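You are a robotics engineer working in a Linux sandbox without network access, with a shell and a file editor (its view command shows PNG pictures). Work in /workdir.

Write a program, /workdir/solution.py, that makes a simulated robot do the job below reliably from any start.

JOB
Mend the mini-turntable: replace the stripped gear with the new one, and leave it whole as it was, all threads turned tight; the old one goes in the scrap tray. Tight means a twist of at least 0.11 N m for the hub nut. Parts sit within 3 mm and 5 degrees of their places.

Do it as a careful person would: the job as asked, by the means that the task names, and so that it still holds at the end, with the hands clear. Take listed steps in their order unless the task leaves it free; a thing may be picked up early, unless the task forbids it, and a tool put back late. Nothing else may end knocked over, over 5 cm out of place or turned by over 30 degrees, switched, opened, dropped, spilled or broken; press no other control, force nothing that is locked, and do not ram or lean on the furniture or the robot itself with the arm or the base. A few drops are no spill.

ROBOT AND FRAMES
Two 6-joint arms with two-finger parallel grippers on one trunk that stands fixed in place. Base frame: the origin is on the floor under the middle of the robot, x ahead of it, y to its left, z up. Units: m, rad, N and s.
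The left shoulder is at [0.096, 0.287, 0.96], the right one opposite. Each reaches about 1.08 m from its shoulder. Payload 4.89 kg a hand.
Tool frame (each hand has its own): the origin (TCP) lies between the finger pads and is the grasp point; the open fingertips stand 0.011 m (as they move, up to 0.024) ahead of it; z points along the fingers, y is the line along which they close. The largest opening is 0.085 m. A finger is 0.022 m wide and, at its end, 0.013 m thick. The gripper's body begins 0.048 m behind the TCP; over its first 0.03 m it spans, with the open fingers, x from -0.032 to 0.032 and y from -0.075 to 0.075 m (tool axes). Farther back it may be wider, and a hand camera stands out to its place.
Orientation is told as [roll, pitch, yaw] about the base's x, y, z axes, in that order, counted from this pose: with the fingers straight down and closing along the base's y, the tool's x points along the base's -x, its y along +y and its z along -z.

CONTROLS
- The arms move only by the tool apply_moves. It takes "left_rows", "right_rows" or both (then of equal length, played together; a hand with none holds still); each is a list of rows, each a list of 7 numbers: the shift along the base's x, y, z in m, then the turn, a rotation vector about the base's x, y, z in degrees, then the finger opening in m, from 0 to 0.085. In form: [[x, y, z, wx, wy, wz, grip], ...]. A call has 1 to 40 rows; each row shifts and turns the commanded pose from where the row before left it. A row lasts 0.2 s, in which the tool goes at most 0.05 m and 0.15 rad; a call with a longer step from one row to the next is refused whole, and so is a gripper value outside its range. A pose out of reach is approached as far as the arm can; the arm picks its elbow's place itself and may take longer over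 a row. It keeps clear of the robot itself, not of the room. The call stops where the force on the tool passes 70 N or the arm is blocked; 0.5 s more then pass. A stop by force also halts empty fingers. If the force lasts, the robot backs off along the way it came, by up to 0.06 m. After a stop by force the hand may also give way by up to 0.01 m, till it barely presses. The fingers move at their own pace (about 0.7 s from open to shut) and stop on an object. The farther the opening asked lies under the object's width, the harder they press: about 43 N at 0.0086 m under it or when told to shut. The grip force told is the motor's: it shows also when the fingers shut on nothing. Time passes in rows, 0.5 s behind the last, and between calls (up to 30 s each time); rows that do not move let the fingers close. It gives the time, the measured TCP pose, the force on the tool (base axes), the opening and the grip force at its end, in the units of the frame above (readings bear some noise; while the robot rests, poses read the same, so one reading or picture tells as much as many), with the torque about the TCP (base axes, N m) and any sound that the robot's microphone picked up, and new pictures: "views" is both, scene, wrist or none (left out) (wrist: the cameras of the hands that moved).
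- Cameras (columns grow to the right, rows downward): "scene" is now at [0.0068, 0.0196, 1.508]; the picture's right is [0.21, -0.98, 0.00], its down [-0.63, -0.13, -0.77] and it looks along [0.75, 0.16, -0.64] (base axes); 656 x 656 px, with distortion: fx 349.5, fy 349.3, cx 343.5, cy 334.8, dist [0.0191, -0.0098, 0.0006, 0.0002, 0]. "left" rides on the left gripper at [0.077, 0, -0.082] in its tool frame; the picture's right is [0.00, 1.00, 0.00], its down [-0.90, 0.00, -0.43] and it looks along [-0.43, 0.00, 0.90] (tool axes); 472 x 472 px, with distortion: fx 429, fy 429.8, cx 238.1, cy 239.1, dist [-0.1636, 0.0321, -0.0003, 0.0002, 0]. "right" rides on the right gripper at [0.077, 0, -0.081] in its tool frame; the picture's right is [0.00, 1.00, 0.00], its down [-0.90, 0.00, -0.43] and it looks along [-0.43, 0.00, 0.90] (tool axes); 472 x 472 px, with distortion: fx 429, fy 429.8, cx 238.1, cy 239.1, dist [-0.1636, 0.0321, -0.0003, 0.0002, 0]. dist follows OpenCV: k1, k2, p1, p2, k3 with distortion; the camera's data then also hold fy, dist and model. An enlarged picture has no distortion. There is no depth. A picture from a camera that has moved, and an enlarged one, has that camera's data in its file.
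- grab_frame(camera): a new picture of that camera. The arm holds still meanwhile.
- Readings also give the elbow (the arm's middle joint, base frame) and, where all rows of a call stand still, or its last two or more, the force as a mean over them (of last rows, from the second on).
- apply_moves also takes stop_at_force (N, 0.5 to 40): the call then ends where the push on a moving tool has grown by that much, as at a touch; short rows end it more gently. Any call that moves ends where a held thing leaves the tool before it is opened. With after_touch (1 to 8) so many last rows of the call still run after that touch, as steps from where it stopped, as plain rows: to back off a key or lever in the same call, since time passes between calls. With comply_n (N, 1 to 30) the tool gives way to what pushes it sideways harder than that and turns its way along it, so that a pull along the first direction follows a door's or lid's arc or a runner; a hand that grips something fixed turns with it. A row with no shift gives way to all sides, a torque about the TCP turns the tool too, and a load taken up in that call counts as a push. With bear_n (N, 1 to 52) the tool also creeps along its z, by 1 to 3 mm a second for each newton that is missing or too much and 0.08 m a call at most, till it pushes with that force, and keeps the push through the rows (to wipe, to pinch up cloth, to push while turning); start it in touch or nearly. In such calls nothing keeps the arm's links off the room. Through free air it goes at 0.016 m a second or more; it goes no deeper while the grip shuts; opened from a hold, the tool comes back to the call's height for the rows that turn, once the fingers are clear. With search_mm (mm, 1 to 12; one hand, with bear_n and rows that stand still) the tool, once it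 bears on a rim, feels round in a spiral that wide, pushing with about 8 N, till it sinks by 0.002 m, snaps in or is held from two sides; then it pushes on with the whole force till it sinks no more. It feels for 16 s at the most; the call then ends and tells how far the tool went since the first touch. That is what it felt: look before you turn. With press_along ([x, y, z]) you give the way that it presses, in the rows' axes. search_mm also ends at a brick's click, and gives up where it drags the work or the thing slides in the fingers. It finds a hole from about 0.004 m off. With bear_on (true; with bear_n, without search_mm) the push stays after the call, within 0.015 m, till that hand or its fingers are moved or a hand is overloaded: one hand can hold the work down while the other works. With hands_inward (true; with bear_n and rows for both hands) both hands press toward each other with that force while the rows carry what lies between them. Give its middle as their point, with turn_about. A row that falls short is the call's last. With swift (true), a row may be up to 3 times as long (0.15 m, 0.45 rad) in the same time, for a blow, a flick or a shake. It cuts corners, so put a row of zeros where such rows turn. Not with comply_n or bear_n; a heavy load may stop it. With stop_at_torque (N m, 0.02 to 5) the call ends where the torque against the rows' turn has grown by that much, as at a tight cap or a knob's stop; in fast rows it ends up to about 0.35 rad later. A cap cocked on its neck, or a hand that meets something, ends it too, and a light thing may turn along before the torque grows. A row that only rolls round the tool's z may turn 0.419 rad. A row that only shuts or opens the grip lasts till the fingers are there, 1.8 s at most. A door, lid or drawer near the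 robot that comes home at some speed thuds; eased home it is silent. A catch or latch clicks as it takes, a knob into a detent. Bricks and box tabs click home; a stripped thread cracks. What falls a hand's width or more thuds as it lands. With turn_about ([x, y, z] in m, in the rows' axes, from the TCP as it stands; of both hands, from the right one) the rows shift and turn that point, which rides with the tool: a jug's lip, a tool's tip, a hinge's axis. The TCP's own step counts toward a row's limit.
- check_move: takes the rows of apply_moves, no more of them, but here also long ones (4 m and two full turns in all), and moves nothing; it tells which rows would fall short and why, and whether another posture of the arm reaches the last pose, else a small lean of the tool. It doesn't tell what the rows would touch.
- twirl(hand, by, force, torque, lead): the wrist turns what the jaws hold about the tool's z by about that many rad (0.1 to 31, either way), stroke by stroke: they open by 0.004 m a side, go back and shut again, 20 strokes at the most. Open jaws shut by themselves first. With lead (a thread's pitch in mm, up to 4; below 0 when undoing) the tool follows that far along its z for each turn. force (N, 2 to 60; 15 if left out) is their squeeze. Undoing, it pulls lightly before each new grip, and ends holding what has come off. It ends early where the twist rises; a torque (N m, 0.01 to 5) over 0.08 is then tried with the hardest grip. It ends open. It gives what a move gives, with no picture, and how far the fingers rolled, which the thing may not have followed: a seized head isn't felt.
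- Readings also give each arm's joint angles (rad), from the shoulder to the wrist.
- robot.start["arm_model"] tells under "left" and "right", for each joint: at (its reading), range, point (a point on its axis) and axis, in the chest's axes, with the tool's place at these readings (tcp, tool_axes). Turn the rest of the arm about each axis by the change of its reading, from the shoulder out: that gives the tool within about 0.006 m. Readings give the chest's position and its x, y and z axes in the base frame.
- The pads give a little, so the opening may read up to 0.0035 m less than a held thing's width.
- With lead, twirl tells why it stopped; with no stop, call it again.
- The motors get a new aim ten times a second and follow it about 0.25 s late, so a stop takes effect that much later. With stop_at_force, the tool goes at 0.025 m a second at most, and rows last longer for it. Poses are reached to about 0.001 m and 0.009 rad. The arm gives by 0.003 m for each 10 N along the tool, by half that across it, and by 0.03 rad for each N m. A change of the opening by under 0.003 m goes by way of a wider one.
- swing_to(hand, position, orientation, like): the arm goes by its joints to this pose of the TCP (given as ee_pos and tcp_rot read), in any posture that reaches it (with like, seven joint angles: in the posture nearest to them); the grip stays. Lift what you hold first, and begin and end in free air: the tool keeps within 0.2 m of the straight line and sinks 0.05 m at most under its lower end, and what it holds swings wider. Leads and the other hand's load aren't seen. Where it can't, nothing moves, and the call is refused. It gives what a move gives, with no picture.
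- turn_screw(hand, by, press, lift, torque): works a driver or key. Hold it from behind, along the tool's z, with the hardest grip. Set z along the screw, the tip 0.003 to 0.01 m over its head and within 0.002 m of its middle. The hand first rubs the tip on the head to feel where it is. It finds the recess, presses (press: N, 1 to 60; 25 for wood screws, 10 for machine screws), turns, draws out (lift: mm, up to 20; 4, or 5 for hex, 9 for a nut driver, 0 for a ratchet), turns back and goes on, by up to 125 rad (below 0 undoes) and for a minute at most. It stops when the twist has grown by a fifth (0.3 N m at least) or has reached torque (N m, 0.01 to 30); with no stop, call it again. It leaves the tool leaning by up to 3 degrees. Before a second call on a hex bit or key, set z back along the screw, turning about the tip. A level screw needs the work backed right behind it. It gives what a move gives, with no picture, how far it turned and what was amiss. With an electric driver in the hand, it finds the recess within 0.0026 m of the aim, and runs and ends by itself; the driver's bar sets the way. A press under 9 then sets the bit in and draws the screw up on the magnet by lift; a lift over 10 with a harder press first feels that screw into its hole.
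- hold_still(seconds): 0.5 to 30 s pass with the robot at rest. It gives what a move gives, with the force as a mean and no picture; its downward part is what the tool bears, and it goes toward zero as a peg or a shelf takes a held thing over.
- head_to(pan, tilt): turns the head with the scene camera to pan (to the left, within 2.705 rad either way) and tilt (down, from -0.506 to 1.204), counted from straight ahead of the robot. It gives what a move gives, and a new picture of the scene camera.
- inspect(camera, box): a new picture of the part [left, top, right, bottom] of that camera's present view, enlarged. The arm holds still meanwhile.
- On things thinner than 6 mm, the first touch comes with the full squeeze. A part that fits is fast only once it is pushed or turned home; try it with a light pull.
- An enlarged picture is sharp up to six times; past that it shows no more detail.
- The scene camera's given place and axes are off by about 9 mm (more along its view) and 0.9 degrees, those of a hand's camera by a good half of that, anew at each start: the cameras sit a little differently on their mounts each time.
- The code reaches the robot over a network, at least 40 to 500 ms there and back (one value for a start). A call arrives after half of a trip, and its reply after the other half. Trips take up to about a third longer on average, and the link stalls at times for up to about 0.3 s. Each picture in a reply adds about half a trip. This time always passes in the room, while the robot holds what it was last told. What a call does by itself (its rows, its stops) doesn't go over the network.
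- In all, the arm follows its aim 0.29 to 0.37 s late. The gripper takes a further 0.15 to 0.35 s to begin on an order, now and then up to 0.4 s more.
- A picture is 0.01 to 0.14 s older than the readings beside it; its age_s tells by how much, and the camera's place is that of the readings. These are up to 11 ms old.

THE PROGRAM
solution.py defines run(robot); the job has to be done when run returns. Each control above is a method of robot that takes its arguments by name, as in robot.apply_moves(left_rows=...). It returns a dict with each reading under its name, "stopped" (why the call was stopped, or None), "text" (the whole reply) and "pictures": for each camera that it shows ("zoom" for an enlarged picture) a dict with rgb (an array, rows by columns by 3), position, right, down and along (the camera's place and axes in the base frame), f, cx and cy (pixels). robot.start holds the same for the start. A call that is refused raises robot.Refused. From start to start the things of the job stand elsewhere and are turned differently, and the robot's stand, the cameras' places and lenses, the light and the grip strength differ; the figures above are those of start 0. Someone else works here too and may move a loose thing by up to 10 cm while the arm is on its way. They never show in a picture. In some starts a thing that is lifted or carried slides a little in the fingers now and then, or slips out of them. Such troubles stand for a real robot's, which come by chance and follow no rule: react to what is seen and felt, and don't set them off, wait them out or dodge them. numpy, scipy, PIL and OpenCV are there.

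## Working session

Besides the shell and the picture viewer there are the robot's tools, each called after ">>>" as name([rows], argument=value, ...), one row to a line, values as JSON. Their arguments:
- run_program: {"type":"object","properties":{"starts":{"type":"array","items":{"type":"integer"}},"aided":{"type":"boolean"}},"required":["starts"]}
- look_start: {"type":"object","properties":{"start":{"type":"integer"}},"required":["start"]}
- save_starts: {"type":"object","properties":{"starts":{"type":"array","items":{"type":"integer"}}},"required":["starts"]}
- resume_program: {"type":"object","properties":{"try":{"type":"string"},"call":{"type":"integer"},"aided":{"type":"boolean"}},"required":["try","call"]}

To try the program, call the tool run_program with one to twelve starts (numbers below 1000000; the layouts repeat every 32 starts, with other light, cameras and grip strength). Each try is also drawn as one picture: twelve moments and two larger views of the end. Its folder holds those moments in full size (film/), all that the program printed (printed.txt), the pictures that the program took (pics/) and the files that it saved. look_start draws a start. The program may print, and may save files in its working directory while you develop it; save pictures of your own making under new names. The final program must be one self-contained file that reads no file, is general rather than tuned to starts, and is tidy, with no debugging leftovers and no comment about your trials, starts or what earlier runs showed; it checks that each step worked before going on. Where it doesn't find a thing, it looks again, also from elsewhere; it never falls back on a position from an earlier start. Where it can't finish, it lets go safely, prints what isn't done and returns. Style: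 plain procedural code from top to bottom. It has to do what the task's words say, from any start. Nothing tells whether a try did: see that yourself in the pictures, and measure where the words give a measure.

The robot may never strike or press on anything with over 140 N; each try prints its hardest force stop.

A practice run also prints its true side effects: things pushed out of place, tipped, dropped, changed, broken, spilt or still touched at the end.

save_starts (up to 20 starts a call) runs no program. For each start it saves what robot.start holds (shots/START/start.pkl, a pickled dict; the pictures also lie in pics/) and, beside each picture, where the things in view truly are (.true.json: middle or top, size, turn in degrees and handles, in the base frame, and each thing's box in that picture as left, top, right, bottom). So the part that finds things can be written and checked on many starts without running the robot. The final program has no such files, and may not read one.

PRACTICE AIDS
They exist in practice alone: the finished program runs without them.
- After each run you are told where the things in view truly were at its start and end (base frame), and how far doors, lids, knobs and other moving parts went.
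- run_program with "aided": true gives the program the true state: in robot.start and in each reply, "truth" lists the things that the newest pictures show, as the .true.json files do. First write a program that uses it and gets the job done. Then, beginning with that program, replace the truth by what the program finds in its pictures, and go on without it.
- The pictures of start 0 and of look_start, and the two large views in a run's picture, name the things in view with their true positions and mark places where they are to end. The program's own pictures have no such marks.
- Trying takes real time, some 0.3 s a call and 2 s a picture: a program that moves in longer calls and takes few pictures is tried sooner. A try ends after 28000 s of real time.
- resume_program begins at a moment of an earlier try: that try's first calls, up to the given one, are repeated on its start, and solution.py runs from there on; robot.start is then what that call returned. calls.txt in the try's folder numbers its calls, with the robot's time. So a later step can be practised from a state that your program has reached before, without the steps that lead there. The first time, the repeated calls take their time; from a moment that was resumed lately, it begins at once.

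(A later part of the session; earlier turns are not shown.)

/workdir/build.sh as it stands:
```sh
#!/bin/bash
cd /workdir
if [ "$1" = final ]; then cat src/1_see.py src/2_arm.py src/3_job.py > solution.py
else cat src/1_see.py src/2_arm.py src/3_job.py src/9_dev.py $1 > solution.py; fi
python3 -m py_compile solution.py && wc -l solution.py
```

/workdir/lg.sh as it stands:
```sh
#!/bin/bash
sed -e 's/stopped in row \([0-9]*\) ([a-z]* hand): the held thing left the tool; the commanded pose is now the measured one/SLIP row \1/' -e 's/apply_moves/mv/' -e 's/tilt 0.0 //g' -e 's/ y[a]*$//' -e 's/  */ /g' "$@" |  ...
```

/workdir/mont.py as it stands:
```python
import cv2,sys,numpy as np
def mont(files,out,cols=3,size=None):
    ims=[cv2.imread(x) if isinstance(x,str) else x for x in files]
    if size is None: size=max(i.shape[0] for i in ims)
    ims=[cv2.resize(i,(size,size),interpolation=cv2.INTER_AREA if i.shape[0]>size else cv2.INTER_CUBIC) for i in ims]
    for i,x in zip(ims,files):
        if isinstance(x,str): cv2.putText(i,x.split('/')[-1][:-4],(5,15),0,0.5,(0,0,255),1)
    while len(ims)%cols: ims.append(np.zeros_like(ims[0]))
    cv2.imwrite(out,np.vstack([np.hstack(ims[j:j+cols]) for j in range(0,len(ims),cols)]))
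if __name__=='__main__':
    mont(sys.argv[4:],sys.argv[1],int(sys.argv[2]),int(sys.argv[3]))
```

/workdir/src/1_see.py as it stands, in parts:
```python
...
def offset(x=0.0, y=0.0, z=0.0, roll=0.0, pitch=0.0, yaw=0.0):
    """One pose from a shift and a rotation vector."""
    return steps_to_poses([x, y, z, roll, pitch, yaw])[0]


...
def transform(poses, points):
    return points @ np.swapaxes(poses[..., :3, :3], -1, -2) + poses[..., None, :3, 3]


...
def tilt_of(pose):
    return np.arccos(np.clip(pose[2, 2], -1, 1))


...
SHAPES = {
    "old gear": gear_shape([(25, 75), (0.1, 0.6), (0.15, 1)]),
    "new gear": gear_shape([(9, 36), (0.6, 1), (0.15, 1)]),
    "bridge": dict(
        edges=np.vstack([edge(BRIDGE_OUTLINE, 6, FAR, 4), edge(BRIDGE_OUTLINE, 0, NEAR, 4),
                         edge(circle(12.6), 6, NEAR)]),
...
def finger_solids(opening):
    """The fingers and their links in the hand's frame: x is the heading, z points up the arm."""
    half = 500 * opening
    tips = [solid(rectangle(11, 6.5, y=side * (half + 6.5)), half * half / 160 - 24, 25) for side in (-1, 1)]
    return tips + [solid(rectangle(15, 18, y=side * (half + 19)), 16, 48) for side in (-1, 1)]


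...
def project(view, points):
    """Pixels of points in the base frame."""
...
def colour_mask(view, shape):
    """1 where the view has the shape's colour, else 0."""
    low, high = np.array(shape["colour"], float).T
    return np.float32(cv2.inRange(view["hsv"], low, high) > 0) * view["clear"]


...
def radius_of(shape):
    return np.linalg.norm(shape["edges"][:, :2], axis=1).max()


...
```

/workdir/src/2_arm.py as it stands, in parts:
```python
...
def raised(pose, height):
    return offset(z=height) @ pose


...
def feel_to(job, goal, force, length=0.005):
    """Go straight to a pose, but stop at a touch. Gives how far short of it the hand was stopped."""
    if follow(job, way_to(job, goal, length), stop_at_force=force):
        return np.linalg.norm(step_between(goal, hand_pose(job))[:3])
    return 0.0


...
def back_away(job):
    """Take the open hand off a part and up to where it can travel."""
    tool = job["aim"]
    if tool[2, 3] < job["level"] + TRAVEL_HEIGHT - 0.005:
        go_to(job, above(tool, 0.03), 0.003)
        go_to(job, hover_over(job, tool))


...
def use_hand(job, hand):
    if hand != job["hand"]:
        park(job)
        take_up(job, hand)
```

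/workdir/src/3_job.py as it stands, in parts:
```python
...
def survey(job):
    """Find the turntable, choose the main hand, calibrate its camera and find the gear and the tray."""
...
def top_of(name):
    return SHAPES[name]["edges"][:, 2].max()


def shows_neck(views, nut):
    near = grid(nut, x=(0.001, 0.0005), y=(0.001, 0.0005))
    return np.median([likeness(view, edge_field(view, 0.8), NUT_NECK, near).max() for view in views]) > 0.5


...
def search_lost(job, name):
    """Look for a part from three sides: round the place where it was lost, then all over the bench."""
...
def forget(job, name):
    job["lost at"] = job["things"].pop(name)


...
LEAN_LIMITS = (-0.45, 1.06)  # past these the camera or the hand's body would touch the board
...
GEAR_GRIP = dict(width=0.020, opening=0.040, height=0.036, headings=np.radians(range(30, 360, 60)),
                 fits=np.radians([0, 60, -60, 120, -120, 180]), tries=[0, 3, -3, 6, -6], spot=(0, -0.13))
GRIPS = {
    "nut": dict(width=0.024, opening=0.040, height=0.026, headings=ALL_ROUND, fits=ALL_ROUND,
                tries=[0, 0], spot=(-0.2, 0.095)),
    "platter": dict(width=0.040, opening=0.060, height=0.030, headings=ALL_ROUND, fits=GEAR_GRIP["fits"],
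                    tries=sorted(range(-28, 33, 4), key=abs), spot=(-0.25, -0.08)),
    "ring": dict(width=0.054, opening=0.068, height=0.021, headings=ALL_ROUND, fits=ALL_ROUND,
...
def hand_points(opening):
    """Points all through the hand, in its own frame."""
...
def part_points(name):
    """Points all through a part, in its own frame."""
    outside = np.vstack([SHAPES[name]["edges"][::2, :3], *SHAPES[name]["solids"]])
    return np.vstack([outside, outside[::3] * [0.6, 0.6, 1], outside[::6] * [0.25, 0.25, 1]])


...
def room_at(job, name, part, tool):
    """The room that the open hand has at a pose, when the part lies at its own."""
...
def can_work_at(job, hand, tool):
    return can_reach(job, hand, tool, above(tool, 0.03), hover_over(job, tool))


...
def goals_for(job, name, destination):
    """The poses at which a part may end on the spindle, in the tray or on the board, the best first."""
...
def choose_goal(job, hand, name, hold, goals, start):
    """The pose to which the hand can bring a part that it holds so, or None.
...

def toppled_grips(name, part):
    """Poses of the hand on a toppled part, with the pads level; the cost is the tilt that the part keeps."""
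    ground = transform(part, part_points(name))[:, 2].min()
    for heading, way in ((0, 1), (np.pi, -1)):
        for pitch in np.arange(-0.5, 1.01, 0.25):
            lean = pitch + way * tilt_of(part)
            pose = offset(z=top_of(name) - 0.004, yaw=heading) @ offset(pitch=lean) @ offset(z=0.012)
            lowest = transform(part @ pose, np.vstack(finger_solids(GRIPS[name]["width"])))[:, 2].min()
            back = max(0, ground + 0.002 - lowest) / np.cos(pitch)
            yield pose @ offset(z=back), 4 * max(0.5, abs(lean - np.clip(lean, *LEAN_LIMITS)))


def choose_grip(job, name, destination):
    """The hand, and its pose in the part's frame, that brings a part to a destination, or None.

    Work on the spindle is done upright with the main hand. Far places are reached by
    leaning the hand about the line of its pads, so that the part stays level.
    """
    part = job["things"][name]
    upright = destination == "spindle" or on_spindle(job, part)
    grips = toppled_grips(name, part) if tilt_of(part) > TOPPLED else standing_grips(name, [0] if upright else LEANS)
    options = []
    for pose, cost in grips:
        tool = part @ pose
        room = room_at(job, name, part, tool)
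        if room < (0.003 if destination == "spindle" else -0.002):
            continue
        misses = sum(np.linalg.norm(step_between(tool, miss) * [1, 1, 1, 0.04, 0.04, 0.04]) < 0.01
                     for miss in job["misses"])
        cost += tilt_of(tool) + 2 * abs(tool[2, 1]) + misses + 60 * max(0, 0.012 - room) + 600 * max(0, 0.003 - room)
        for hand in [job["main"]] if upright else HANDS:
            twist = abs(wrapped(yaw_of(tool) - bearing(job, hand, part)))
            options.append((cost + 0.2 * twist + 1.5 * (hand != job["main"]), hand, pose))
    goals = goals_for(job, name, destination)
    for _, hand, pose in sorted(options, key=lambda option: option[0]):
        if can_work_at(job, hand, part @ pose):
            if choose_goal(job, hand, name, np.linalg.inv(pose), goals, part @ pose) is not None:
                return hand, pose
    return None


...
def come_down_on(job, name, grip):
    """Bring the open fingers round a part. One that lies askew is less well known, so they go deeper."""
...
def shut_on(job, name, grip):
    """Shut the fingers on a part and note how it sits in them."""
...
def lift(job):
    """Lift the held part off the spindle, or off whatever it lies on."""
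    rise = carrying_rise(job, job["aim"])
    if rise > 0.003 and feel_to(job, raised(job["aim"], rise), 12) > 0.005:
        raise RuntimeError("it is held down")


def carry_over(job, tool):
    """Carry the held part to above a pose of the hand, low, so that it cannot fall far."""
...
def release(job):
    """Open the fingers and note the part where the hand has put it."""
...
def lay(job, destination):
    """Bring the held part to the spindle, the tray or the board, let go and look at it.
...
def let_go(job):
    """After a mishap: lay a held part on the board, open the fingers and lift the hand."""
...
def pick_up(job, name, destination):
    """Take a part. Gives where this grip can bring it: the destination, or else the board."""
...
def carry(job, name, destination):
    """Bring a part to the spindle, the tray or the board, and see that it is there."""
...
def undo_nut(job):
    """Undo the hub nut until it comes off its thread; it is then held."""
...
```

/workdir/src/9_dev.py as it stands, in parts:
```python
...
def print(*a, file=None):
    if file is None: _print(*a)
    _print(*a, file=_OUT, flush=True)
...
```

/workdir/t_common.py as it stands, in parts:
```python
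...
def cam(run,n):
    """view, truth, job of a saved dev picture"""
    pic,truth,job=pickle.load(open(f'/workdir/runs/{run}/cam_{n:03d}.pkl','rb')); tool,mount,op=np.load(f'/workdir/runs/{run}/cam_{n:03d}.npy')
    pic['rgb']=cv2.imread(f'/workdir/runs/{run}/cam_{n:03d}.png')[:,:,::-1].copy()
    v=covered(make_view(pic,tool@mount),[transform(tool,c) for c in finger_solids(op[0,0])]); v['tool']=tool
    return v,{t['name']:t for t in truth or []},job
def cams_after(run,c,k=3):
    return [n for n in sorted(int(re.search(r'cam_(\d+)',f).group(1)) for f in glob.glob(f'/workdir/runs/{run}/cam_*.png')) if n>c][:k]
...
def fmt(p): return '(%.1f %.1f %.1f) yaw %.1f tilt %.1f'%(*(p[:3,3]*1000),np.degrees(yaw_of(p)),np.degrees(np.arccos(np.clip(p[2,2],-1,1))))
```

```bash
cd /workdir && sed -i 's/for view in views\]) > 0.5$/for view in views]) > 0.55/' src/3_job.py && grep -n "0.55" src/3_job.py && (python3 t_plan.py > v/plan.txt 2>&1 &) ; cat > t_tg.py <<'EOF'
from t_common import *
for run in ('023_start12','023_start17','023_start20','023_start29'):
    l=[l for l in open(f'runs/{run}/log.txt') if 'found new gear' in l][0]; m=re.match(r'\[(\d+) .*gear \((\S+) (\S+) (\S+)\) yaw (\S+) tilt (\S+)',l)
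    job=cam(run,int(m[1]))[2]
    p=offset(*[float(m[k])/1000 for k in (2,3,4)],yaw=np.radians(float(m[5])))@offset(pitch=-np.radians(float(m[6])))
    job['things']['new gear']=p; t=time.time()
    print(run,fmt(p),'frame',fmt(job['things']['frame']))
    for pose,cost in toppled_grips('new gear',p):
        tool=p@pose
        g=choose_goal(job,job['main'],'new gear',np.linalg.inv(pose),goals_for(job,'new gear','board'),tool) if cost<4 else None
        print('   ',fmt(tool),'cost %.2f room %.3f'%(cost,room_at(job,'new gear',p,tool)),can_work_at(job,job['main'],tool), g is not None and fmt(g))
    c=choose_grip(job,'new gear','board'); print(c[0],fmt(p@c[1]),time.time()-t)
EOF
python3 t_tg.py
```

```text
96:        if score > 0.55:
186:    return np.median([likeness(view, edge_field(view, 0.8), NUT_NECK, near).max() for view in views]) > 0.55
281:    if score > 0.55 and name != "platter":
023_start12 (661.6 102.1 790.0) yaw -104.3 tilt 120.0 frame (759.7 229.6 765.7) yaw -45.1 tilt 0.0
    (669.8 134.2 792.2) yaw -104.3 tilt 28.6 cost 2.14 room -0.019 True (663.3 121.8 778.7) yaw -105.1 tilt 30.6
    (668.6 129.5 791.8) yaw -104.3 tilt 14.3 cost 3.14 room 0.009 True (662.1 117.3 783.7) yaw -105.1 tilt 44.9
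    (667.6 125.6 789.8) yaw -104.3 tilt 0.0 cost 4.14 room 0.017 True False
    (666.6 121.7 791.8) yaw -104.3 tilt 14.3 cost 5.14 room 0.023 True False
    (665.4 117.0 792.2) yaw -104.3 tilt 28.6 cost 6.14 room 0.024 True False
    (664.1 112.0 791.0) yaw -104.3 tilt 43.0 cost 7.14 room 0.027 True False
    (662.9 107.0 788.3) yaw -104.3 tilt 57.3 cost 8.14 room 0.030 True False
    (665.4 117.0 792.2) yaw 75.7 tilt 28.6 cost 8.58 room 0.024 True False
    (666.6 121.7 791.8) yaw 75.7 tilt 14.3 cost 7.58 room 0.023 True False
    (667.6 125.6 789.8) yaw 75.7 tilt 0.0 cost 6.58 room 0.017 True False
    (668.6 129.5 791.8) yaw 75.7 tilt 14.3 cost 5.58 room 0.009 True False
    (669.8 134.2 792.2) yaw 75.7 tilt 28.6 cost 4.58 room -0.002 True False
    (671.0 139.2 791.0) yaw 75.7 tilt 43.0 cost 3.58 room -0.018 True (659.0 106.1 785.6) yaw -105.1 tilt 51.2
    (672.3 144.2 788.3) yaw 75.7 tilt 57.3 cost 2.58 room -0.029 True (660.5 111.6 781.0) yaw -105.1 tilt 36.9
left (668.6 129.5 791.8) yaw -104.3 tilt 14.3 2.70953106880188
023_start17 (666.7 103.1 788.1) yaw -72.3 tilt 120.1 frame (760.0 229.4 765.2) yaw -45.1 tilt 0.0
    (656.6 134.6 790.3) yaw -72.3 tilt 28.6 cost 2.14 room -0.007 True (663.5 121.6 778.3) yaw -105.1 tilt 30.7
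    (658.1 130.0 789.9) yaw -72.3 tilt 14.3 cost 3.14 room -0.002 True (662.3 117.2 783.3) yaw -105.1 tilt 45.0
    (659.3 126.2 787.9) yaw -72.3 tilt 0.0 cost 4.14 room 0.004 True False
    (660.6 122.3 789.9) yaw -72.3 tilt 14.3 cost 5.14 room 0.010 True False
    (662.0 117.7 790.3) yaw -72.3 tilt 28.6 cost 6.14 room 0.017 True False
    (663.6 112.8 789.1) yaw -72.3 tilt 43.0 cost 7.14 room 0.017 True False
    (665.2 107.8 786.4) yaw -72.3 tilt 57.3 cost 8.14 room 0.018 False False
    (662.0 117.7 790.3) yaw 107.7 tilt 28.6 cost 8.58 room 0.017 True False
    (660.6 122.3 789.9) yaw 107.7 tilt 14.3 cost 7.58 room 0.010 True False
    (659.3 126.2 787.9) yaw 107.7 tilt 0.0 cost 6.58 room 0.004 True False
    (658.1 130.0 789.9) yaw 107.7 tilt 14.3 cost 5.58 room -0.002 True False
    (656.6 134.6 790.3) yaw 107.7 tilt 28.6 cost 4.58 room -0.007 True False
    (655.1 139.6 789.1) yaw 107.7 tilt 43.0 cost 3.58 room -0.019 True (676.3 105.8 785.1) yaw -75.1 tilt 51.3
    (653.5 144.5 786.4) yaw 107.7 tilt 57.3 cost 2.58 room -0.022 True (674.9 111.4 780.6) yaw -75.1 tilt 37.0
left (659.3 126.2 787.9) yaw -72.3 tilt 0.0 2.855109214782715
023_start20 (710.2 141.9 789.6) yaw 148.5 tilt 121.0 frame (830.6 229.6 765.3) yaw -45.3 tilt 0.0
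    (738.5 124.6 791.9) yaw 148.5 tilt 28.6 cost 2.21 room -0.005 False (726.2 150.3 778.6) yaw 134.7 tilt 31.6
    (734.2 127.2 791.5) yaw 148.5 tilt 14.3 cost 3.21 room -0.005 True (723.1 153.5 783.6) yaw 134.7 tilt 45.9
    (730.7 129.4 789.5) yaw 148.5 tilt 0.0 cost 4.21 room -0.003 True False
    (727.1 131.5 791.5) yaw 148.5 tilt 14.3 cost 5.21 room -0.000 True False
    (722.9 134.1 791.9) yaw 148.5 tilt 28.6 cost 6.21 room 0.004 True False
    (718.3 136.9 790.7) yaw 148.5 tilt 43.0 cost 7.21 room 0.009 True False
    (713.6 139.8 788.0) yaw 148.5 tilt 57.3 cost 8.21 room 0.011 True False
    (722.9 134.1 791.9) yaw -31.5 tilt 28.6 cost 8.65 room 0.004 True False
    (727.1 131.5 791.5) yaw -31.5 tilt 14.3 cost 7.65 room -0.000 True False
    (730.7 129.4 789.5) yaw -31.5 tilt 0.0 cost 6.65 room -0.003 True False
    (734.2 127.2 791.5) yaw -31.5 tilt 14.3 cost 5.65 room -0.005 True False
    (738.5 124.6 791.9) yaw -31.5 tilt 28.6 cost 4.65 room -0.005 False False
    (743.0 121.8 790.7) yaw -31.5 tilt 43.0 cost 3.65 room -0.005 False (714.6 162.1 785.4) yaw 134.7 tilt 52.2
    (747.7 118.9 788.0) yaw -31.5 tilt 57.3 cost 2.65 room -0.006 False (718.4 158.2 780.9) yaw 134.7 tilt 37.9
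left (722.9 134.1 791.9) yaw 148.5 tilt 28.6 2.864129066467285
023_start29 (705.9 72.9 789.8) yaw -94.1 tilt 123.1 frame (795.7 194.4 765.4) yaw -44.9 tilt 0.0
    (708.2 105.7 791.7) yaw -94.1 tilt 28.6 cost 2.35 room -0.015 True (699.2 85.0 779.6) yaw -104.9 tilt 33.7
    (707.9 100.6 791.3) yaw -94.1 tilt 14.3 cost 3.35 room 0.004 True (698.2 81.0 784.4) yaw -104.9 tilt 48.0
    (707.6 96.3 789.3) yaw -94.1 tilt 0.0 cost 4.35 room 0.011 True False
    (707.3 92.0 791.3) yaw -94.1 tilt 14.3 cost 5.35 room 0.011 True False
    (706.9 86.9 791.7) yaw -94.1 tilt 28.6 cost 6.35 room 0.012 True False
    (706.5 81.4 790.5) yaw -94.1 tilt 43.0 cost 7.35 room 0.015 True False
    (706.1 75.6 787.8) yaw -94.1 tilt 57.3 cost 8.35 room 0.019 False False
    (706.9 86.9 791.7) yaw 85.9 tilt 28.6 cost 8.79 room 0.012 True False
    (707.3 92.0 791.3) yaw 85.9 tilt 14.3 cost 7.79 room 0.011 True False
    (707.6 96.3 789.3) yaw 85.9 tilt 0.0 cost 6.79 room 0.011 True False
    (707.9 100.6 791.3) yaw 85.9 tilt 14.3 cost 5.79 room 0.004 True False
    (708.2 105.7 791.7) yaw 85.9 tilt 28.6 cost 4.79 room -0.005 True False
    (708.6 111.2 790.5) yaw 85.9 tilt 43.0 cost 3.79 room -0.018 True (694.9 68.7 786.1) yaw -104.9 tilt 54.3
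    (709.1 117.0 787.8) yaw 85.9 tilt 57.3 cost 2.79 room -0.035 True (696.2 73.6 781.8) yaw -104.9 tilt 40.0
left (707.9 100.6 791.3) yaw -94.1 tilt 14.3 2.89500093460083
```

```bash
cd /workdir && python3 - <<'EOF'
s=open('src/3_job.py').read()
a=s.index('def toppled_grips'); b=s.index('def choose_grip')
s=s[:a]+'''def toppled_grips(name, part):
    """Poses of the hand on a toppled part, with the pads level; the cost is the tilt that the part keeps.

    Fingers that lean over a gear's disc take the hub nearer its end.
    """
    width = GRIPS[name]["width"]
    ground = transform(part, part_points(name))[:, 2].min()
    overhang = max(0, radius_of(SHAPES[name]) - width / 2)
    for heading, way in ((0, 1), (np.pi, -1)):
        for pitch in np.arange(-0.5, 1.01, 0.25):
            lean = pitch + way * tilt_of(part)
            past_end = overhang * np.tan(np.clip(abs(lean) - np.pi / 2, 0, 1.3)) - 0.006
            pose = offset(z=top_of(name) + past_end, yaw=heading) @ offset(pitch=lean) @ offset(z=0.012)
            lowest = transform(part @ pose, np.vstack(finger_solids(width)))[:, 2].min()
            back = max(0, ground + 0.002 - lowest) / np.cos(pitch)
            if past_end < 0.005:
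                yield pose @ offset(z=back), 4 * max(0.5, abs(lean - np.clip(lean, *LEAN_LIMITS)))


'''+s[b:]
open('src/3_job.py','w').write(s)
EOF
cat > x_topple.py <<'EOF'
_RND = np.random.default_rng()
def topple(job, name):
    part = job["things"][name]; hand = job["main"]; use_hand(job, hand)
    lean = 1.05
    h = GRIPS[name]["height"] - 0.024 + 0.012 * np.cos(lean) + 0.011 * np.sin(lean)
    for heading in _RND.permutation(GRIPS[name]["headings"]):
        grip = offset(z=h, yaw=heading) @ offset(pitch=lean) @ offset(z=0.012)
        tool = part @ grip
        end = raised(tool @ offset(pitch=-1.5), 0.0)
        if can_work_at(job, hand, tool) and can_work_at(job, hand, end) and room_at(job, name, part, tool) > 0.003 and room_at(job, name, part, raised(end, 0.01)) > 0.003: break
    else:
        print("cannot topple"); return
    come_down_on(job, name, grip); shut_on(job, name, grip); lift(job)
    for _ in range(20):
        e2 = offset(*(end[:3, 3] - (end @ offset())[:3, 3])) @ end @ offset()
        e2 = offset(*end[:3, 3], yaw=_RND.uniform(-3, 3)) @ offset(pitch=lean - 1.5)
        if can_work_at(job, hand, e2) and room_at(job, name, part, raised(e2, 0.01)) > 0.003: end = e2; break
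    pts = np.vstack([hand_points(0.02), transform(job["hold"], part_points(name))])
    end = raised(end, job["level"] - transform(end, pts)[:, 2].min())
    carry_over(job, end); feel_to(job, end, 4); release(job); back_away(job); forget(job, name)
    print("TOPPLED", name, "; it slipped out")
def mend(job):
    survey(job)
    job["homes"]["nut"] = job["things"]["nut"]
    GEAR_GRIP["spot"] = (-0.2, -0.06)
    lay(job, pick_up(job, "new gear", "board"))
    for k in range(3):
        try: topple(job, "new gear")
        except RuntimeError as e: print("dev", e); let_go(job)
        carry(job, "new gear", "board")
    if _RND.random() < 0.4: return
    undo_nut(job); carry(job, "nut", "board")
    for k in range(2):
        try: topple(job, "nut")
        except RuntimeError as e: print("dev", e); let_go(job)
        if k == 1 and "nut" not in job["things"]:
            search_lost(job, "nut")
            p = job["things"]["nut"] @ offset(z=0.014) @ offset(pitch=np.pi)
            if tilt_of(p) < 2:
                job["things"]["nut"] = offset(*p[:3, 3], yaw=np.arctan2(-p[1, 2], -p[0, 2])) @ offset(pitch=-tilt_of(p))
                try: lay(job, pick_up(job, "nut", "board"))
                except RuntimeError as e: print(e); let_go(job)
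                print("FLIPPED; it slipped out")
        carry(job, "nut", "board")
EOF
python3 t_tg.py | grep -v "^    "; ./build.sh x_topple.py; cat v/plan.txt
```

```text
023_start12 (661.6 102.1 790.0) yaw -104.3 tilt 120.0 frame (759.7 229.6 765.7) yaw -45.1 tilt 0.0
left (669.0 131.3 791.8) yaw -104.3 tilt 14.3 2.210789442062378
023_start17 (666.7 103.1 788.1) yaw -72.3 tilt 120.1 frame (760.0 229.4 765.2) yaw -45.1 tilt 0.0
left (657.8 131.1 787.9) yaw -72.3 tilt 0.0 2.326404571533203
023_start20 (710.2 141.9 789.6) yaw 148.5 tilt 121.0 frame (830.6 229.6 765.3) yaw -45.3 tilt 0.0
1613 solution.pyTraceback (most recent call last):
  File "/workdir/t_tg.py", line 12, in <module>
    c=choose_grip(job,'new gear','board'); print(c[0],fmt(p@c[1]),time.time()-t)
                                                 ~^^^
TypeError: 'NoneType' object is not subscriptable
```

>>> run_program(starts=[4,12,13,17,20,29,3,7], aided=true)

```text
start 4: the program ran to its end; ended at 849 s after 244 calls; force stops 0; side effects: none; picture: runs/024_start4/film.png
truly, at the start (base frame, m): gear middle [0.479, -0.527, 0.781], turned 170.0 degrees; mini-turntable platter middle [0.6, -0.425, 0.826], turned -90.0 degrees; hub nut middle [0.6, -0.425, 0.844], turned -90.0 degrees; scrap tray top [0.595, -0.585, 0.769], turned 10.0 degrees; scrap tray middle [0.595, -0.585, 0.776], turned 10.0 degrees; mini-turntable base middle [0.6, -0.425, 0.807], turned -90.0 degrees; repair board middle [0.58, -0.425, 0.756], turned -90.0 degrees
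truly, at the end (base frame, m): gear middle [0.512, -0.225, 0.781], turned 150.0 degrees; mini-turntable platter middle [0.6, -0.425, 0.826], turned -90.0 degrees; hub nut middle [0.696, -0.218, 0.772], turned -12.0 degrees; scrap tray top [0.595, -0.585, 0.769], turned 10.0 degrees; mini-turntable base middle [0.6, -0.425, 0.807], turned -90.0 degrees; repair board middle [0.58, -0.425, 0.756], turned -90.0 degrees; scrap tray middle [0.595, -0.585, 0.776], turned 10.0 degrees
TOPPLED new gear ; it slipped out
TOPPLED new gear ; it slipped out
TOPPLED new gear ; it slipped out
dev the fingers met something on their way down
TOPPLED nut ; it slipped out
FLIPPED; it slipped out
real 965 s, cpu 179 s, calls 244

start 12: the program ran to its end; ended at 1555 s after 433 calls; force stops 0; side effects: none; picture: runs/024_start12/film.png
truly, at the start (base frame, m): gear middle [0.807, -0.024, 0.781], turned -27.0 degrees; mini-turntable platter middle [0.76, 0.23, 0.826], turned -45.0 degrees; hub nut middle [0.76, 0.23, 0.844], turned -45.0 degrees; scrap tray top [0.866, 0.069, 0.769], turned -57.0 degrees; mini-turntable base middle [0.76, 0.23, 0.807], turned -45.0 degrees; repair board middle [0.746, 0.216, 0.756], turned -45.0 degrees; scrap tray middle [0.866, 0.069, 0.776], turned -57.0 degrees
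truly, at the end (base frame, m): gear middle [0.591, 0.344, 0.781], turned 42.0 degrees; mini-turntable platter middle [0.76, 0.229, 0.826], turned -45.0 degrees; hub nut middle [0.684, 0.429, 0.772], turned 64.0 degrees; scrap tray top [0.866, 0.069, 0.769], turned -57.0 degrees
TOPPLED new gear ; it slipped out
TOPPLED new gear ; it slipped out
TOPPLED new gear ; it slipped out
TOPPLED nut ; it slipped out
nut: the fingers did not get hold of it; trying again
nut: the fingers did not get hold of it; trying again
nut: the fingers did not get hold of it; trying again
nut: the fingers did not get hold of it; trying again
nut: the fingers did not get hold of it; trying again
nut: the fingers did not get hold of it; trying again
nut: the fingers did not get hold of it; trying again
nut: the fingers did not get hold of it; trying again
nut: it slipped out of the fingers; trying again
Not done: the nut could not be brought to the board
real 1627 s, cpu 408 s, calls 433

start 13: the program ran to its end; ended at 892 s after 225 calls; force stops 0; side effects: none; picture: runs/024_start13/film.png
truly, at the start (base frame, m): gear middle [0.888, 0.062, 0.781], turned 37.0 degrees; mini-turntable platter middle [0.76, 0.159, 0.826], turned -45.0 degrees; hub nut middle [0.76, 0.159, 0.844], turned -45.0 degrees; scrap tray top [0.955, -0.036, 0.769], turned -45.0 degrees; yellow painting t-shirt middle [0.629, 0.653, 0.784]; mini-turntable base middle [0.76, 0.159, 0.807], turned -45.0 degrees; repair board middle [0.746, 0.145, 0.756], turned -45.0 degrees
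truly, at the end (base frame, m): gear middle [0.592, 0.273, 0.781], turned 45.0 degrees; mini-turntable platter middle [0.76, 0.159, 0.826], turned -45.0 degrees; hub nut middle [0.682, 0.37, 0.772], turned -149.0 degrees; scrap tray top [0.955, -0.036, 0.769], turned -45.0 degrees
TOPPLED new gear ; it slipped out
TOPPLED new gear ; it slipped out
TOPPLED new gear ; it slipped out
dev the fingers met something on their way down
TOPPLED nut ; it slipped out
stopped in row 4 (left hand): the arm was blocked; the commanded pose is now the measured one
Not done: stopped in row 3 (left hand): the arm was blocked; the commanded pose is now the measured one
real 923 s, cpu 152 s, calls 225

start 17: the program ran to its end; ended at 1239 s after 341 calls; force stops 0; side effects: none; picture: runs/024_start17/film.png
truly, at the start (base frame, m): gear middle [0.828, 0.003, 0.781], turned 33.0 degrees; mini-turntable platter middle [0.76, 0.23, 0.826], turned -45.0 degrees; hub nut middle [0.76, 0.23, 0.844], turned -45.0 degrees; scrap tray top [0.873, 0.148, 0.769], turned -134.0 degrees; mini-turntable base middle [0.76, 0.23, 0.807], turned -45.0 degrees; repair board middle [0.746, 0.216, 0.756], turned -45.0 degrees
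truly, at the end (base frame, m): gear middle [0.552, 0.353, 0.781], turned -164.0 degrees; mini-turntable platter middle [0.76, 0.229, 0.826], turned -45.0 degrees; hub nut middle [0.676, 0.435, 0.777], turned -147.0 degrees; scrap tray top [0.873, 0.148, 0.769], turned -134.0 degrees
TOPPLED new gear ; it slipped out
dev the fingers did not get hold of it
TOPPLED new gear ; it slipped out
TOPPLED nut ; it slipped out
nut: the fingers did not get hold of it; trying again
Not done: the nut is lost
real 1315 s, cpu 326 s, calls 341

start 20: the program ran to its end; ended at 413 s after 147 calls; force stops 0; side effects: none; picture: runs/024_start20/film.png
truly, at the start (base frame, m): gear middle [0.895, 0.106, 0.781], turned -72.0 degrees; mini-turntable platter middle [0.831, 0.23, 0.826], turned -45.0 degrees; hub nut middle [0.831, 0.23, 0.844], turned -45.0 degrees; scrap tray top [0.966, 0.015, 0.769], turned 64.0 degrees
truly, at the end (base frame, m): gear middle [0.641, 0.308, 0.781], turned 105.0 degrees; mini-turntable platter middle [0.831, 0.23, 0.826], turned -45.0 degrees; hub nut middle [0.831, 0.23, 0.844], turned -45.0 degrees; scrap tray top [0.966, 0.015, 0.769], turned 64.0 degrees
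TOPPLED new gear ; it slipped out
TOPPLED new gear ; it slipped out
TOPPLED new gear ; it slipped out
real 477 s, cpu 97 s, calls 147

start 29: the program ran to its end; ended at 374 s after 143 calls; force stops 0; side effects: none; picture: runs/024_start29/film.png
truly, at the start (base frame, m): gear middle [0.82, -0.011, 0.781], turned 149.0 degrees; mini-turntable platter middle [0.796, 0.194, 0.826], turned -45.0 degrees; hub nut middle [0.796, 0.194, 0.844], turned -45.0 degrees; scrap tray top [0.905, 0.083, 0.769], turned -116.0 degrees; yellow painting t-shirt middle [0.664, 0.689, 0.784]
truly, at the end (base frame, m): gear middle [0.598, 0.279, 0.781], turned -135.0 degrees; mini-turntable platter middle [0.796, 0.194, 0.826], turned -45.0 degrees; hub nut middle [0.796, 0.194, 0.844], turned -45.0 degrees; scrap tray top [0.905, 0.083, 0.769], turned -116.0 degrees
TOPPLED new gear ; it slipped out
TOPPLED new gear ; it slipped out
TOPPLED new gear ; it slipped out
real 467 s, cpu 93 s, calls 143

start 3: the program ran to its end; ended at 758 s after 217 calls; force stops 0; side effects: none; picture: runs/024_start3/film.png
truly, at the start (base frame, m): gear middle [0.767, 0.047, 0.781], turned 158.0 degrees; mini-turntable platter middle [0.831, 0.159, 0.826], turned -45.0 degrees; hub nut middle [0.831, 0.159, 0.844], turned -45.0 degrees; scrap tray top [0.907, -0.09, 0.769], turned -52.0 degrees; yellow painting t-shirt middle [0.7, 0.653, 0.784]
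truly, at the end (base frame, m): gear middle [0.653, 0.278, 0.781], turned 43.0 degrees; mini-turntable platter middle [0.831, 0.159, 0.826], turned -45.0 degrees; hub nut middle [0.756, 0.369, 0.772], turned -25.0 degrees; scrap tray top [0.907, -0.09, 0.769], turned -52.0 degrees
TOPPLED new gear ; it slipped out
dev it slipped out of the fingers
TOPPLED new gear ; it slipped out
TOPPLED nut ; it slipped out
nut: the fingers did not get hold of it; trying again
dev stopped in row 23 (left hand): the arm was blocked; the commanded pose is now the measured one
real 803 s, cpu 136 s, calls 217

start 7: the program ran to its end; ended at 1062 s after 285 calls; force stops 0; side effects: none; picture: runs/024_start7/film.png
truly, at the start (base frame, m): gear middle [0.78, -0.121, 0.781], turned -41.0 degrees; mini-turntable platter middle [0.796, 0.053, 0.826], turned -45.0 degrees; hub nut middle [0.796, 0.053, 0.844], turned -45.0 degrees; scrap tray top [0.9, -0.072, 0.769], turned 8.0 degrees; mini-turntable base middle [0.796, 0.053, 0.807], turned -45.0 degrees; yellow painting t-shirt middle [0.664, 0.547, 0.784]; repair board middle [0.781, 0.039, 0.756], turned -45.0 degrees
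truly, at the end (base frame, m): gear middle [0.617, 0.17, 0.781], turned -106.0 degrees; mini-turntable platter middle [0.796, 0.053, 0.826], turned -45.0 degrees; hub nut middle [0.712, 0.266, 0.772], turned -99.0 degrees; scrap tray top [0.9, -0.072, 0.769], turned 8.0 degrees; yellow painting t-shirt middle [0.664, 0.547, 0.784]
TOPPLED new gear ; it slipped out
TOPPLED new gear ; it slipped out
TOPPLED new gear ; it slipped out
TOPPLED nut ; it slipped out
dev stopped in row 28 (left hand): the arm was blocked (forearm on something outside); the commanded pose is now the measured one
real 1202 s, cpu 262 s, calls 285
```

```bash
cd /workdir && cat v/plan.txt; for s in 12 17; do echo "=== $s"; ./lg.sh runs/024_start$s/log.txt | sed -n '/CARRY nut board/,$p' | grep -v "any way" | cut -c1-150 | head -70; done
```

```text
{'nut': array([-0.2  ,  0.095]), 'platter': array([-0.25, -0.08]), 'ring': array([-0.27 ,  0.045]), 'bridge': array([-0.163,  0.025]), 'old gear': array([0., 0.])}
0 old>boar l 0.00 h44 room9 | old>tray l 0.40 h-15 room14 13s
1 old>boar l 0.00 h-15 room6 | old>tray l 0.75 h-135 room31 | LEGS(old gear) | new>boar l -0.20 h-5 room24 21s
2 old>boar l 0.00 h-15 room6 | old>tray l 0.40 h-15 room14 12s
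3 old>boar l 0.00 h-15 room6 | old>tray l 0.40 h-15 room14 13s
4  5s
5  5s
6 old>boar l 0.00 h-15 room6 | old>tray l 0.40 h-75 room14 | LEGS(old gear) 14s
7 old>boar l 0.00 h-15 room6 | old>tray l 0.40 h44 room30 12s
8 old>boar l 0.00 h-15 room6 | old>tray l 0.40 h-15 room14 | new>boar l -0.20 h-17 room34 14s
9 old>boar l 0.00 h-15 room6 | old>tray r 0.40 h44 room30 | new>boar r 0.00 h40 room48 20s
10 old>boar l 0.00 h-15 room6 | old>tray l 0.75 h-135 room31 | LEGS(old gear) | new>boar l -0.20 h-47 room32 18s
11 old>boar l 0.00 h-15 room6 | old>tray l 0.20 h-15 room12 | new>boar l -0.20 h-36 room19 22s
12  8s
13 old>boar l 0.00 h-15 room6 | old>tray l 0.40 h-15 room14 | new>boar l -0.20 h-53 room34 30s
14 old>boar l 0.00 h-15 room6 | old>tray l 0.40 h44 room30 | new>boar l -0.20 h-27 room28 19s
15 old>boar l 0.00 h-15 room6 | old>tray l 0.75 h-135 room31 | LEGS(old gear) | new>boar l -0.20 h-2 room30 18s
16  4s
17  4s
18 old>boar l 0.00 h-15 room6 | old>tray r 0.40 h44 room30 | new>boar l -0.20 h-22 room24 24s
19 old>boar l 0.00 h-15 room6 | old>tray r 0.75 h105 room14 | new>boar l -0.20 h15 room12 61s
20 old>boar l 0.00 h-15 room6 | old>tray l 0.40 h-15 room14 22s
21 old>boar l 0.00 h-15 room6 | old>tray r 0.40 h44 room30 | new>boar r 0.00 h42 room62 42s
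22 old>boar l 0.00 h-15 room6 | old>tray l 0.20 h-15 room12 20s
23 old>boar l 0.00 h44 room9 | old>tray l 0.40 h-15 room14 | new>boar l -0.20 h-41 room17 35s
24 old>boar l 0.00 h-15 room6 | old>tray r 0.40 h44 room30 | new>boar r 0.00 h39 room45 52s
25 old>boar l 0.00 h-15 room6 | old>tray l 0.40 h-75 room14 | LEGS(old gear) | new>boar l -0.20 h-31 room34 33s
26 old>boar l 0.00 h-15 room6 | old>tray l 0.20 h-15 room12 31s
27 old>boar l 0.00 h-15 room6 | old>tray l 0.40 h-75 room14 | LEGS(old gear) | new>boar r 0.00 h28 room33 40s
28 old>boar l 0.00 h-15 room6 | old>tray l 0.60 h-75 room14 | LEGS(old gear) | new>boar l -0.20 h-50 room28 17s
29 old>boar l 0.00 h-15 room6 | old>tray l 0.20 h-15 room12 11s
30 old>boar l 0.00 h-15 room6 | old>tray l 0.20 h-15 room12 7s
31 old>boar l 0.00 h-15 room6 | old>tray l 0.60 h44 room23 12s
=== 12
[148 590s] CARRY nut board
[151 600s] mv (686.0 438.1 792.7) yaw 74.9 tilt 0.3 w 23.7 TOUCH [-0.2, 0.6, 1.3] aim (685.2 438.5 815.9)
[151 600s] release (685.9 438.3 766.9) yaw 74.9 tilt 0.3 [-0.2, 0.6, 1.3]
[155 605s] confirm nut True (685.5 437.2 764.4) yaw 74.9 q[0.88] TRUE [0.685, 0.437] foot 0.765 yaw 107.0 tilt 0
[158 610s] confirm nut True (685.9 436.5 764.4) yaw 74.9 q[0.9] TRUE [0.685, 0.437] foot 0.765 yaw 107.0 tilt 0
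[162 618s] shut left (689.4 445.9 787.6) yaw 74.9 tilt 60.1 w 23.7 42.7
[165 631s] release (672.2 433.9 780.0) yaw -141.6 tilt 85.9 [-0.2, 0.5, 0.0]
TOPPLED nut ; it slipped out
[169 638s] CARRY nut board
[169 638s] FALLEN nut (672.2 433.9 764.4) yaw -141.6 tilt 0.0
[176 655s] found nut (673.3 441.6 775.5) yaw 172.7 tilt 86.6 TRUE [0.679, 0.438] foot 0.76 yaw -52.0 tilt 90
nut: the fingers did not get hold of it; trying again
[185 697s] FALLEN nut (673.3 441.6 775.5) yaw 172.7 tilt 86.6
[193 716s] found nut (672.9 445.0 775.1) yaw 134.3 tilt 71.1 TRUE [0.679, 0.442] foot 0.76 yaw -7.0 tilt 90
nut: the fingers did not get hold of it; trying again
[201 756s] FALLEN nut (672.9 445.0 775.1) yaw 134.3 tilt 71.1
[208 773s] found nut (672.8 442.6 776.7) yaw 173.8 tilt 84.8 TRUE [0.679, 0.439] foot 0.76 yaw -46.0 tilt 90
nut: the fingers did not get hold of it; trying again
[217 810s] FALLEN nut (672.8 442.6 776.7) yaw 173.8 tilt 84.8
[225 826s] found nut (667.4 445.8 777.8) yaw 136.9 tilt 74.4 TRUE [0.674, 0.442] foot 0.762 yaw -8.0 tilt 90
nut: the fingers did not get hold of it; trying again
[233 861s] FALLEN nut (667.4 445.8 777.8) yaw 136.9 tilt 74.4
[240 876s] found nut (662.4 445.6 774.0) yaw -124.5 tilt 65.4 TRUE [0.664, 0.449] foot 0.761 yaw 138.0 tilt 90
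[245 913s] shut left (668.6 456.2 790.8) yaw 55.9 tilt 14.4 w 24.4 42.7
[248 921s] mv (680.3 430.5 792.8) yaw 45.3 tilt 25.8 w 24.4 TOUCH [0.2, 0.4, 1.0] aim (679.4 430.6 814.8)
[248 921s] release (681.4 431.5 772.0) yaw -134.9 tilt 25.3 [0.2, 0.4, 1.0]
[252 928s] FALLEN nut (681.4 431.5 764.4) yaw -134.9 tilt 0.0
[260 944s] found nut (684.9 431.9 769.3) yaw 38.4 tilt 72.2 TRUE [0.677, 0.426] foot 0.765 yaw -152.0 tilt 0
[264 977s] mv (679.0 425.8 783.3) yaw 38.5 tilt 0.1 w 62.4 TOUCH [0.4, 0.7, 1.1] aim (679.1 427.5 813.4)
[265 979s] shut left (679.3 425.7 789.0) yaw 38.4 tilt 0.1 w 23.5 42.6
[268 988s] mv (690.2 453.0 786.7) yaw 74.7 tilt 60.8 w 23.5 TOUCH [0.5, -0.3, 0.5] aim (690.6 454.3 810.0)
[268 988s] release (686.9 440.2 769.9) yaw 74.9 tilt 11.4 [0.5, -0.3, 0.5]
[272 995s] FALLEN nut (686.9 440.2 764.4) yaw 74.9 tilt 0.0
[279 1012s] found nut (694.0 428.8 771.7) yaw -8.9 tilt 83.5 TRUE [0.684, 0.43] foot 0.765 yaw -117.0 tilt 0
[282 1042s] mv (686.2 431.2 783.3) yaw -8.9 tilt 0.1 w 62.6 TOUCH [0.3, 0.1, 0.4] aim (685.9 430.3 814.4)
[283 1045s] shut left (686.6 430.8 788.8) yaw -8.9 tilt 0.1 w 23.9 42.6
[286 1055s] mv (691.5 453.4 786.5) yaw 74.6 tilt 60.7 w 23.9 TOUCH [-0.1, 0.1, 0.8] aim (690.5 453.8 809.3)
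[286 1055s] release (688.5 442.6 771.5) yaw 74.6 tilt 22.8 [-0.1, 0.1, 0.8]
[289 1060s] FALLEN nut (688.5 442.6 764.4) yaw 74.6 tilt 0.0
[298 1079s] found nut (692.9 418.0 771.5) yaw -36.4 tilt 77.9 TRUE [0.685, 0.423] foot 0.765 yaw -23.0 tilt 0
[302 1110s] mv (688.4 422.3 783.5) yaw -36.3 tilt 0.2 w 62.1 TOUCH [-0.7, 0.0, 1.6] aim (686.8 421.7 815.5)
[303 1112s] shut left (688.5 422.2 789.0) yaw -36.3 w 23.4 43.4
[306 1123s] mv (690.0 452.8 786.2) yaw 74.8 tilt 60.7 w 23.4 TOUCH [-0.3, -1.1, 2.2] aim (690.3 453.2 809.6)
[306 1123s] release (686.8 441.0 772.4) yaw 74.8 tilt 17.3 [-0.3, -1.1, 2.2]
[310 1130s] FALLEN nut (686.8 441.0 764.4) yaw 74.8 tilt 0.0
[318 1147s] found nut (693.0 429.0 775.8) yaw 7.9 tilt 104.0 TRUE [0.683, 0.427] foot 0.765 yaw 86.0 tilt 0
[322 1180s] shut left (681.1 426.8 791.0) yaw 7.8 tilt 14.2 w 23.5 42.2
[325 1190s] mv (691.0 454.4 786.3) yaw 74.8 tilt 60.7 w 23.5 TOUCH [-0.2, -0.1, 1.1] aim (691.6 455.0 809.6)
[325 1190s] release (688.0 443.2 770.7) yaw 74.8 tilt 29.0 [-0.2, -0.1, 1.1]
[328 1195s] FALLEN nut (688.0 443.2 764.4) yaw 74.8 tilt 0.0
[335 1211s] found nut (681.1 444.8 776.7) yaw 132.2 tilt 74.9 TRUE [0.687, 0.44] foot 0.763 yaw 165.0 tilt 90
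nut: the fingers did not get hold of it; trying again
[344 1250s] FALLEN nut (681.1 444.8 776.7) yaw 132.2 tilt 74.9
[352 1266s] found nut (682.0 440.8 776.1) yaw 171.6 tilt 85.2 TRUE [0.688, 0.437] foot 0.765 yaw 131.0 tilt 90
nut: the fingers did not get hold of it; trying again
[361 1310s] FALLEN nut (682.0 440.8 776.1) yaw 171.6 tilt 85.2
[369 1329s] found nut (684.6 438.6 774.6) yaw -150.5 tilt 61.0 TRUE [0.691, 0.439] foot 0.76 yaw 172.0 tilt 90
nut: the fingers did not get hold of it; trying again
[376 1366s] FALLEN nut (684.6 438.6 774.6) yaw -150.5 tilt 61.0
[383 1380s] found nut (687.3 438.4 776.9) yaw -112.4 tilt 82.7 TRUE [0.693, 0.444] foot 0.76 yaw -150.0 tilt 90
nut: the fingers did not get hold of it; trying again
[392 1418s] FALLEN nut (687.3 438.4 776.9) yaw -112.4 tilt 82.7
[400 1436s] found nut (693.5 439.4 774.8) yaw -54.3 tilt 73.4 TRUE [0.692, 0.446] foot 0.76 yaw -112.0 tilt 90
[405 1468s] shut left (689.6 443.6 789.0) yaw -54.1 w 25.1 43.0
nut: it slipped out of the fingers; trying again
[410 1481s] FALLEN nut (687.6 441.0 796.4) yaw 75.2 tilt 12.8
[417 1497s] found nut (676.0 454.8 768.9) yaw 53.1 tilt 73.6 TRUE [0.67, 0.447] foot 0.765 yaw 45.0 tilt 0
[422 1530s] mv (671.5 450.8 783.5) yaw 53.0 tilt 0.1 w 62.3 TOUCH [0.3, -1.1, 0.4] aim (671.7 447.9 813.5)
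[423 1532s] shut left (671.1 450.5 789.0) yaw 53.0 w 23.8 42.6
[426 1541s] mv (691.0 454.4 786.4) yaw 74.7 tilt 60.6 w 23.8 TOUCH [-0.4, -0.3, 0.8] aim (690.8 454.9 809.4)
=== 17
[135 551s] CARRY nut board
[138 561s] mv (685.8 438.8 791.7) yaw 135.3 tilt 0.2 w 23.9 TOUCH [0.6, -0.3, 0.6] aim (685.7 438.7 815.5)
[138 561s] release (685.8 438.8 765.8) yaw 135.3 tilt 0.2 [0.6, -0.3, 0.6]
[142 565s] confirm nut True (686.1 438.7 765.0) yaw 135.3 q[0.89] TRUE [0.686, 0.439] foot 0.765 yaw -12.0 tilt 0
[144 569s] confirm nut True (686.1 439.3 765.0) yaw 135.3 q[0.91] TRUE [0.686, 0.439] foot 0.765 yaw -12.0 tilt 0
[148 577s] shut left (677.8 446.8 787.9) yaw 135.3 tilt 60.2 w 23.4 31.9
[151 590s] mv (678.1 445.9 791.4) yaw -101.4 tilt 25.9 w 23.4 TOUCH [-0.2, 0.0, 0.6] aim (678.1 446.2 815.8)
[151 590s] release (673.7 424.3 778.7) yaw -101.4 tilt 86.1 [-0.2, 0.0, 0.6]
TOPPLED nut ; it slipped out
[154 595s] CARRY nut board
[154 595s] FALLEN nut (673.7 424.3 765.0) yaw -101.4 tilt 0.0
[161 610s] found nut (669.2 431.4 773.5) yaw -147.5 tilt 64.6 TRUE [0.675, 0.432] foot 0.76 yaw 168.0 tilt 90
nut: the fingers did not get hold of it; trying again
[168 642s] FALLEN nut (669.2 431.4 773.5) yaw -147.5 tilt 64.6
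Not done: the nut is lost
real 1315 s, cpu 326 s, calls 341
```

```bash
cd /workdir && grep -A3 "FALLEN nut" runs/024_start12/log.txt | grep -v "^--" | cut -c1-130 | sed -n 17,36p; cat > t_nut2.py <<'EOF'
from t_common import *
ims=[]
for a in sys.argv[1:]:
    run,c=a.split(':'); c=int(c)
    for n in cams_after(run,c):
        v,t,job=cam(run,n)
        cc=t['hub nut'].get('centre') or t['hub nut'].get('top')
        p=project(v,np.array(cc)); x,y=np.int32(p)
        im=cv2.imread(f'runs/{run}/cam_{n:03d}.png')
        m=np.uint8(255*colour_mask(v,dict(colour=job['colours']['nut'])))
        for I in (im,cv2.merge([m]*3)):
            I=cv2.copyMakeBorder(I,50,50,50,50,0)[y+10:y+90,x+10:x+90]
            I=cv2.resize(I,None,fx=3,fy=3,interpolation=cv2.INTER_CUBIC); cv2.putText(I,str(n),(5,20),0,.7,(0,0,255),2); ims.append(I)
    print(job['colours']['nut'])
mont(ims,'v/nut2.png',6,240)
EOF
python3 t_nut2.py 024_start12:169 024_start12:185 024_start12:252 024_start12:272 024_start17:154 024_start17:168
```

```text
[233 861s] FALLEN nut (667.4 445.8 777.8) yaw 136.9 tilt 74.4
   any way (661.4 447.9 766.5) yaw -21.6 tilt 24.7 0.48 
   any way (662.4 445.6 774.0) yaw -150.0 tilt 65.4 0.86 
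[240 876s] found nut (662.4 445.6 774.0) yaw -124.5 tilt 65.4  TRUE [0.664, 0.449] foot 0.761 yaw 138.0 tilt 90
[252 928s] FALLEN nut (681.4 431.5 764.4) yaw -134.9 tilt 0.0
   any way (677.9 426.2 764.3) yaw -129.6 tilt 4.0 0.91 
   any way (684.9 431.9 769.3) yaw 92.3 tilt 72.2 0.88 
[260 944s] found nut (684.9 431.9 769.3) yaw 38.4 tilt 72.2  TRUE [0.677, 0.426] foot 0.765 yaw -152.0 tilt 0
[272 995s] FALLEN nut (686.9 440.2 764.4) yaw 74.9 tilt 0.0
   any way (684.7 429.4 764.6) yaw 20.2 tilt 2.8 0.91 
   any way (694.0 428.8 771.7) yaw -63.8 tilt 83.5 0.83 
[279 1012s] found nut (694.0 428.8 771.7) yaw -8.9 tilt 83.5  TRUE [0.684, 0.43] foot 0.765 yaw -117.0 tilt 0
[289 1060s] FALLEN nut (688.5 442.6 764.4) yaw 74.6 tilt 0.0
   any way (685.1 423.2 764.2) yaw -6.0 tilt 1.8 0.91 
   any way (692.9 418.0 771.5) yaw -39.0 tilt 77.9 0.77 
[298 1079s] found nut (692.9 418.0 771.5) yaw -36.4 tilt 77.9  TRUE [0.685, 0.423] foot 0.765 yaw -23.0 tilt 0
[310 1130s] FALLEN nut (686.8 441.0 764.4) yaw 74.8 tilt 0.0
   any way (683.0 427.9 764.6) yaw -40.0 tilt 2.6 0.91 
   any way (693.0 429.0 775.8) yaw 145.7 tilt 104.0 0.79 
[318 1147s] found nut (693.0 429.0 775.8) yaw 7.9 tilt 104.0  TRUE [0.683, 0.427] foot 0.765 yaw 86.0 tilt 0
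[(np.float32(27.468933), np.float32(45.549545)), (np.float32(0.5712347), np.float32(1.134069)), (0.05, 1)]
[(np.float32(27.468933), np.float32(45.549545)), (np.float32(0.5712347), np.float32(1.134069)), (0.05, 1)]
[(np.float32(27.468933), np.float32(45.549545)), (np.float32(0.5712347), np.float32(1.134069)), (0.05, 1)]
[(np.float32(27.468933), np.float32(45.549545)), (np.float32(0.5712347), np.float32(1.134069)), (0.05, 1)]
[(np.float32(29.550282), np.float32(47.610554)), (np.float32(0.57008207), np.float32(1.1317805)), (0.05, 1)]
[(np.float32(29.550282), np.float32(47.610554)), (np.float32(0.57008207), np.float32(1.1317805)), (0.05, 1)]
```

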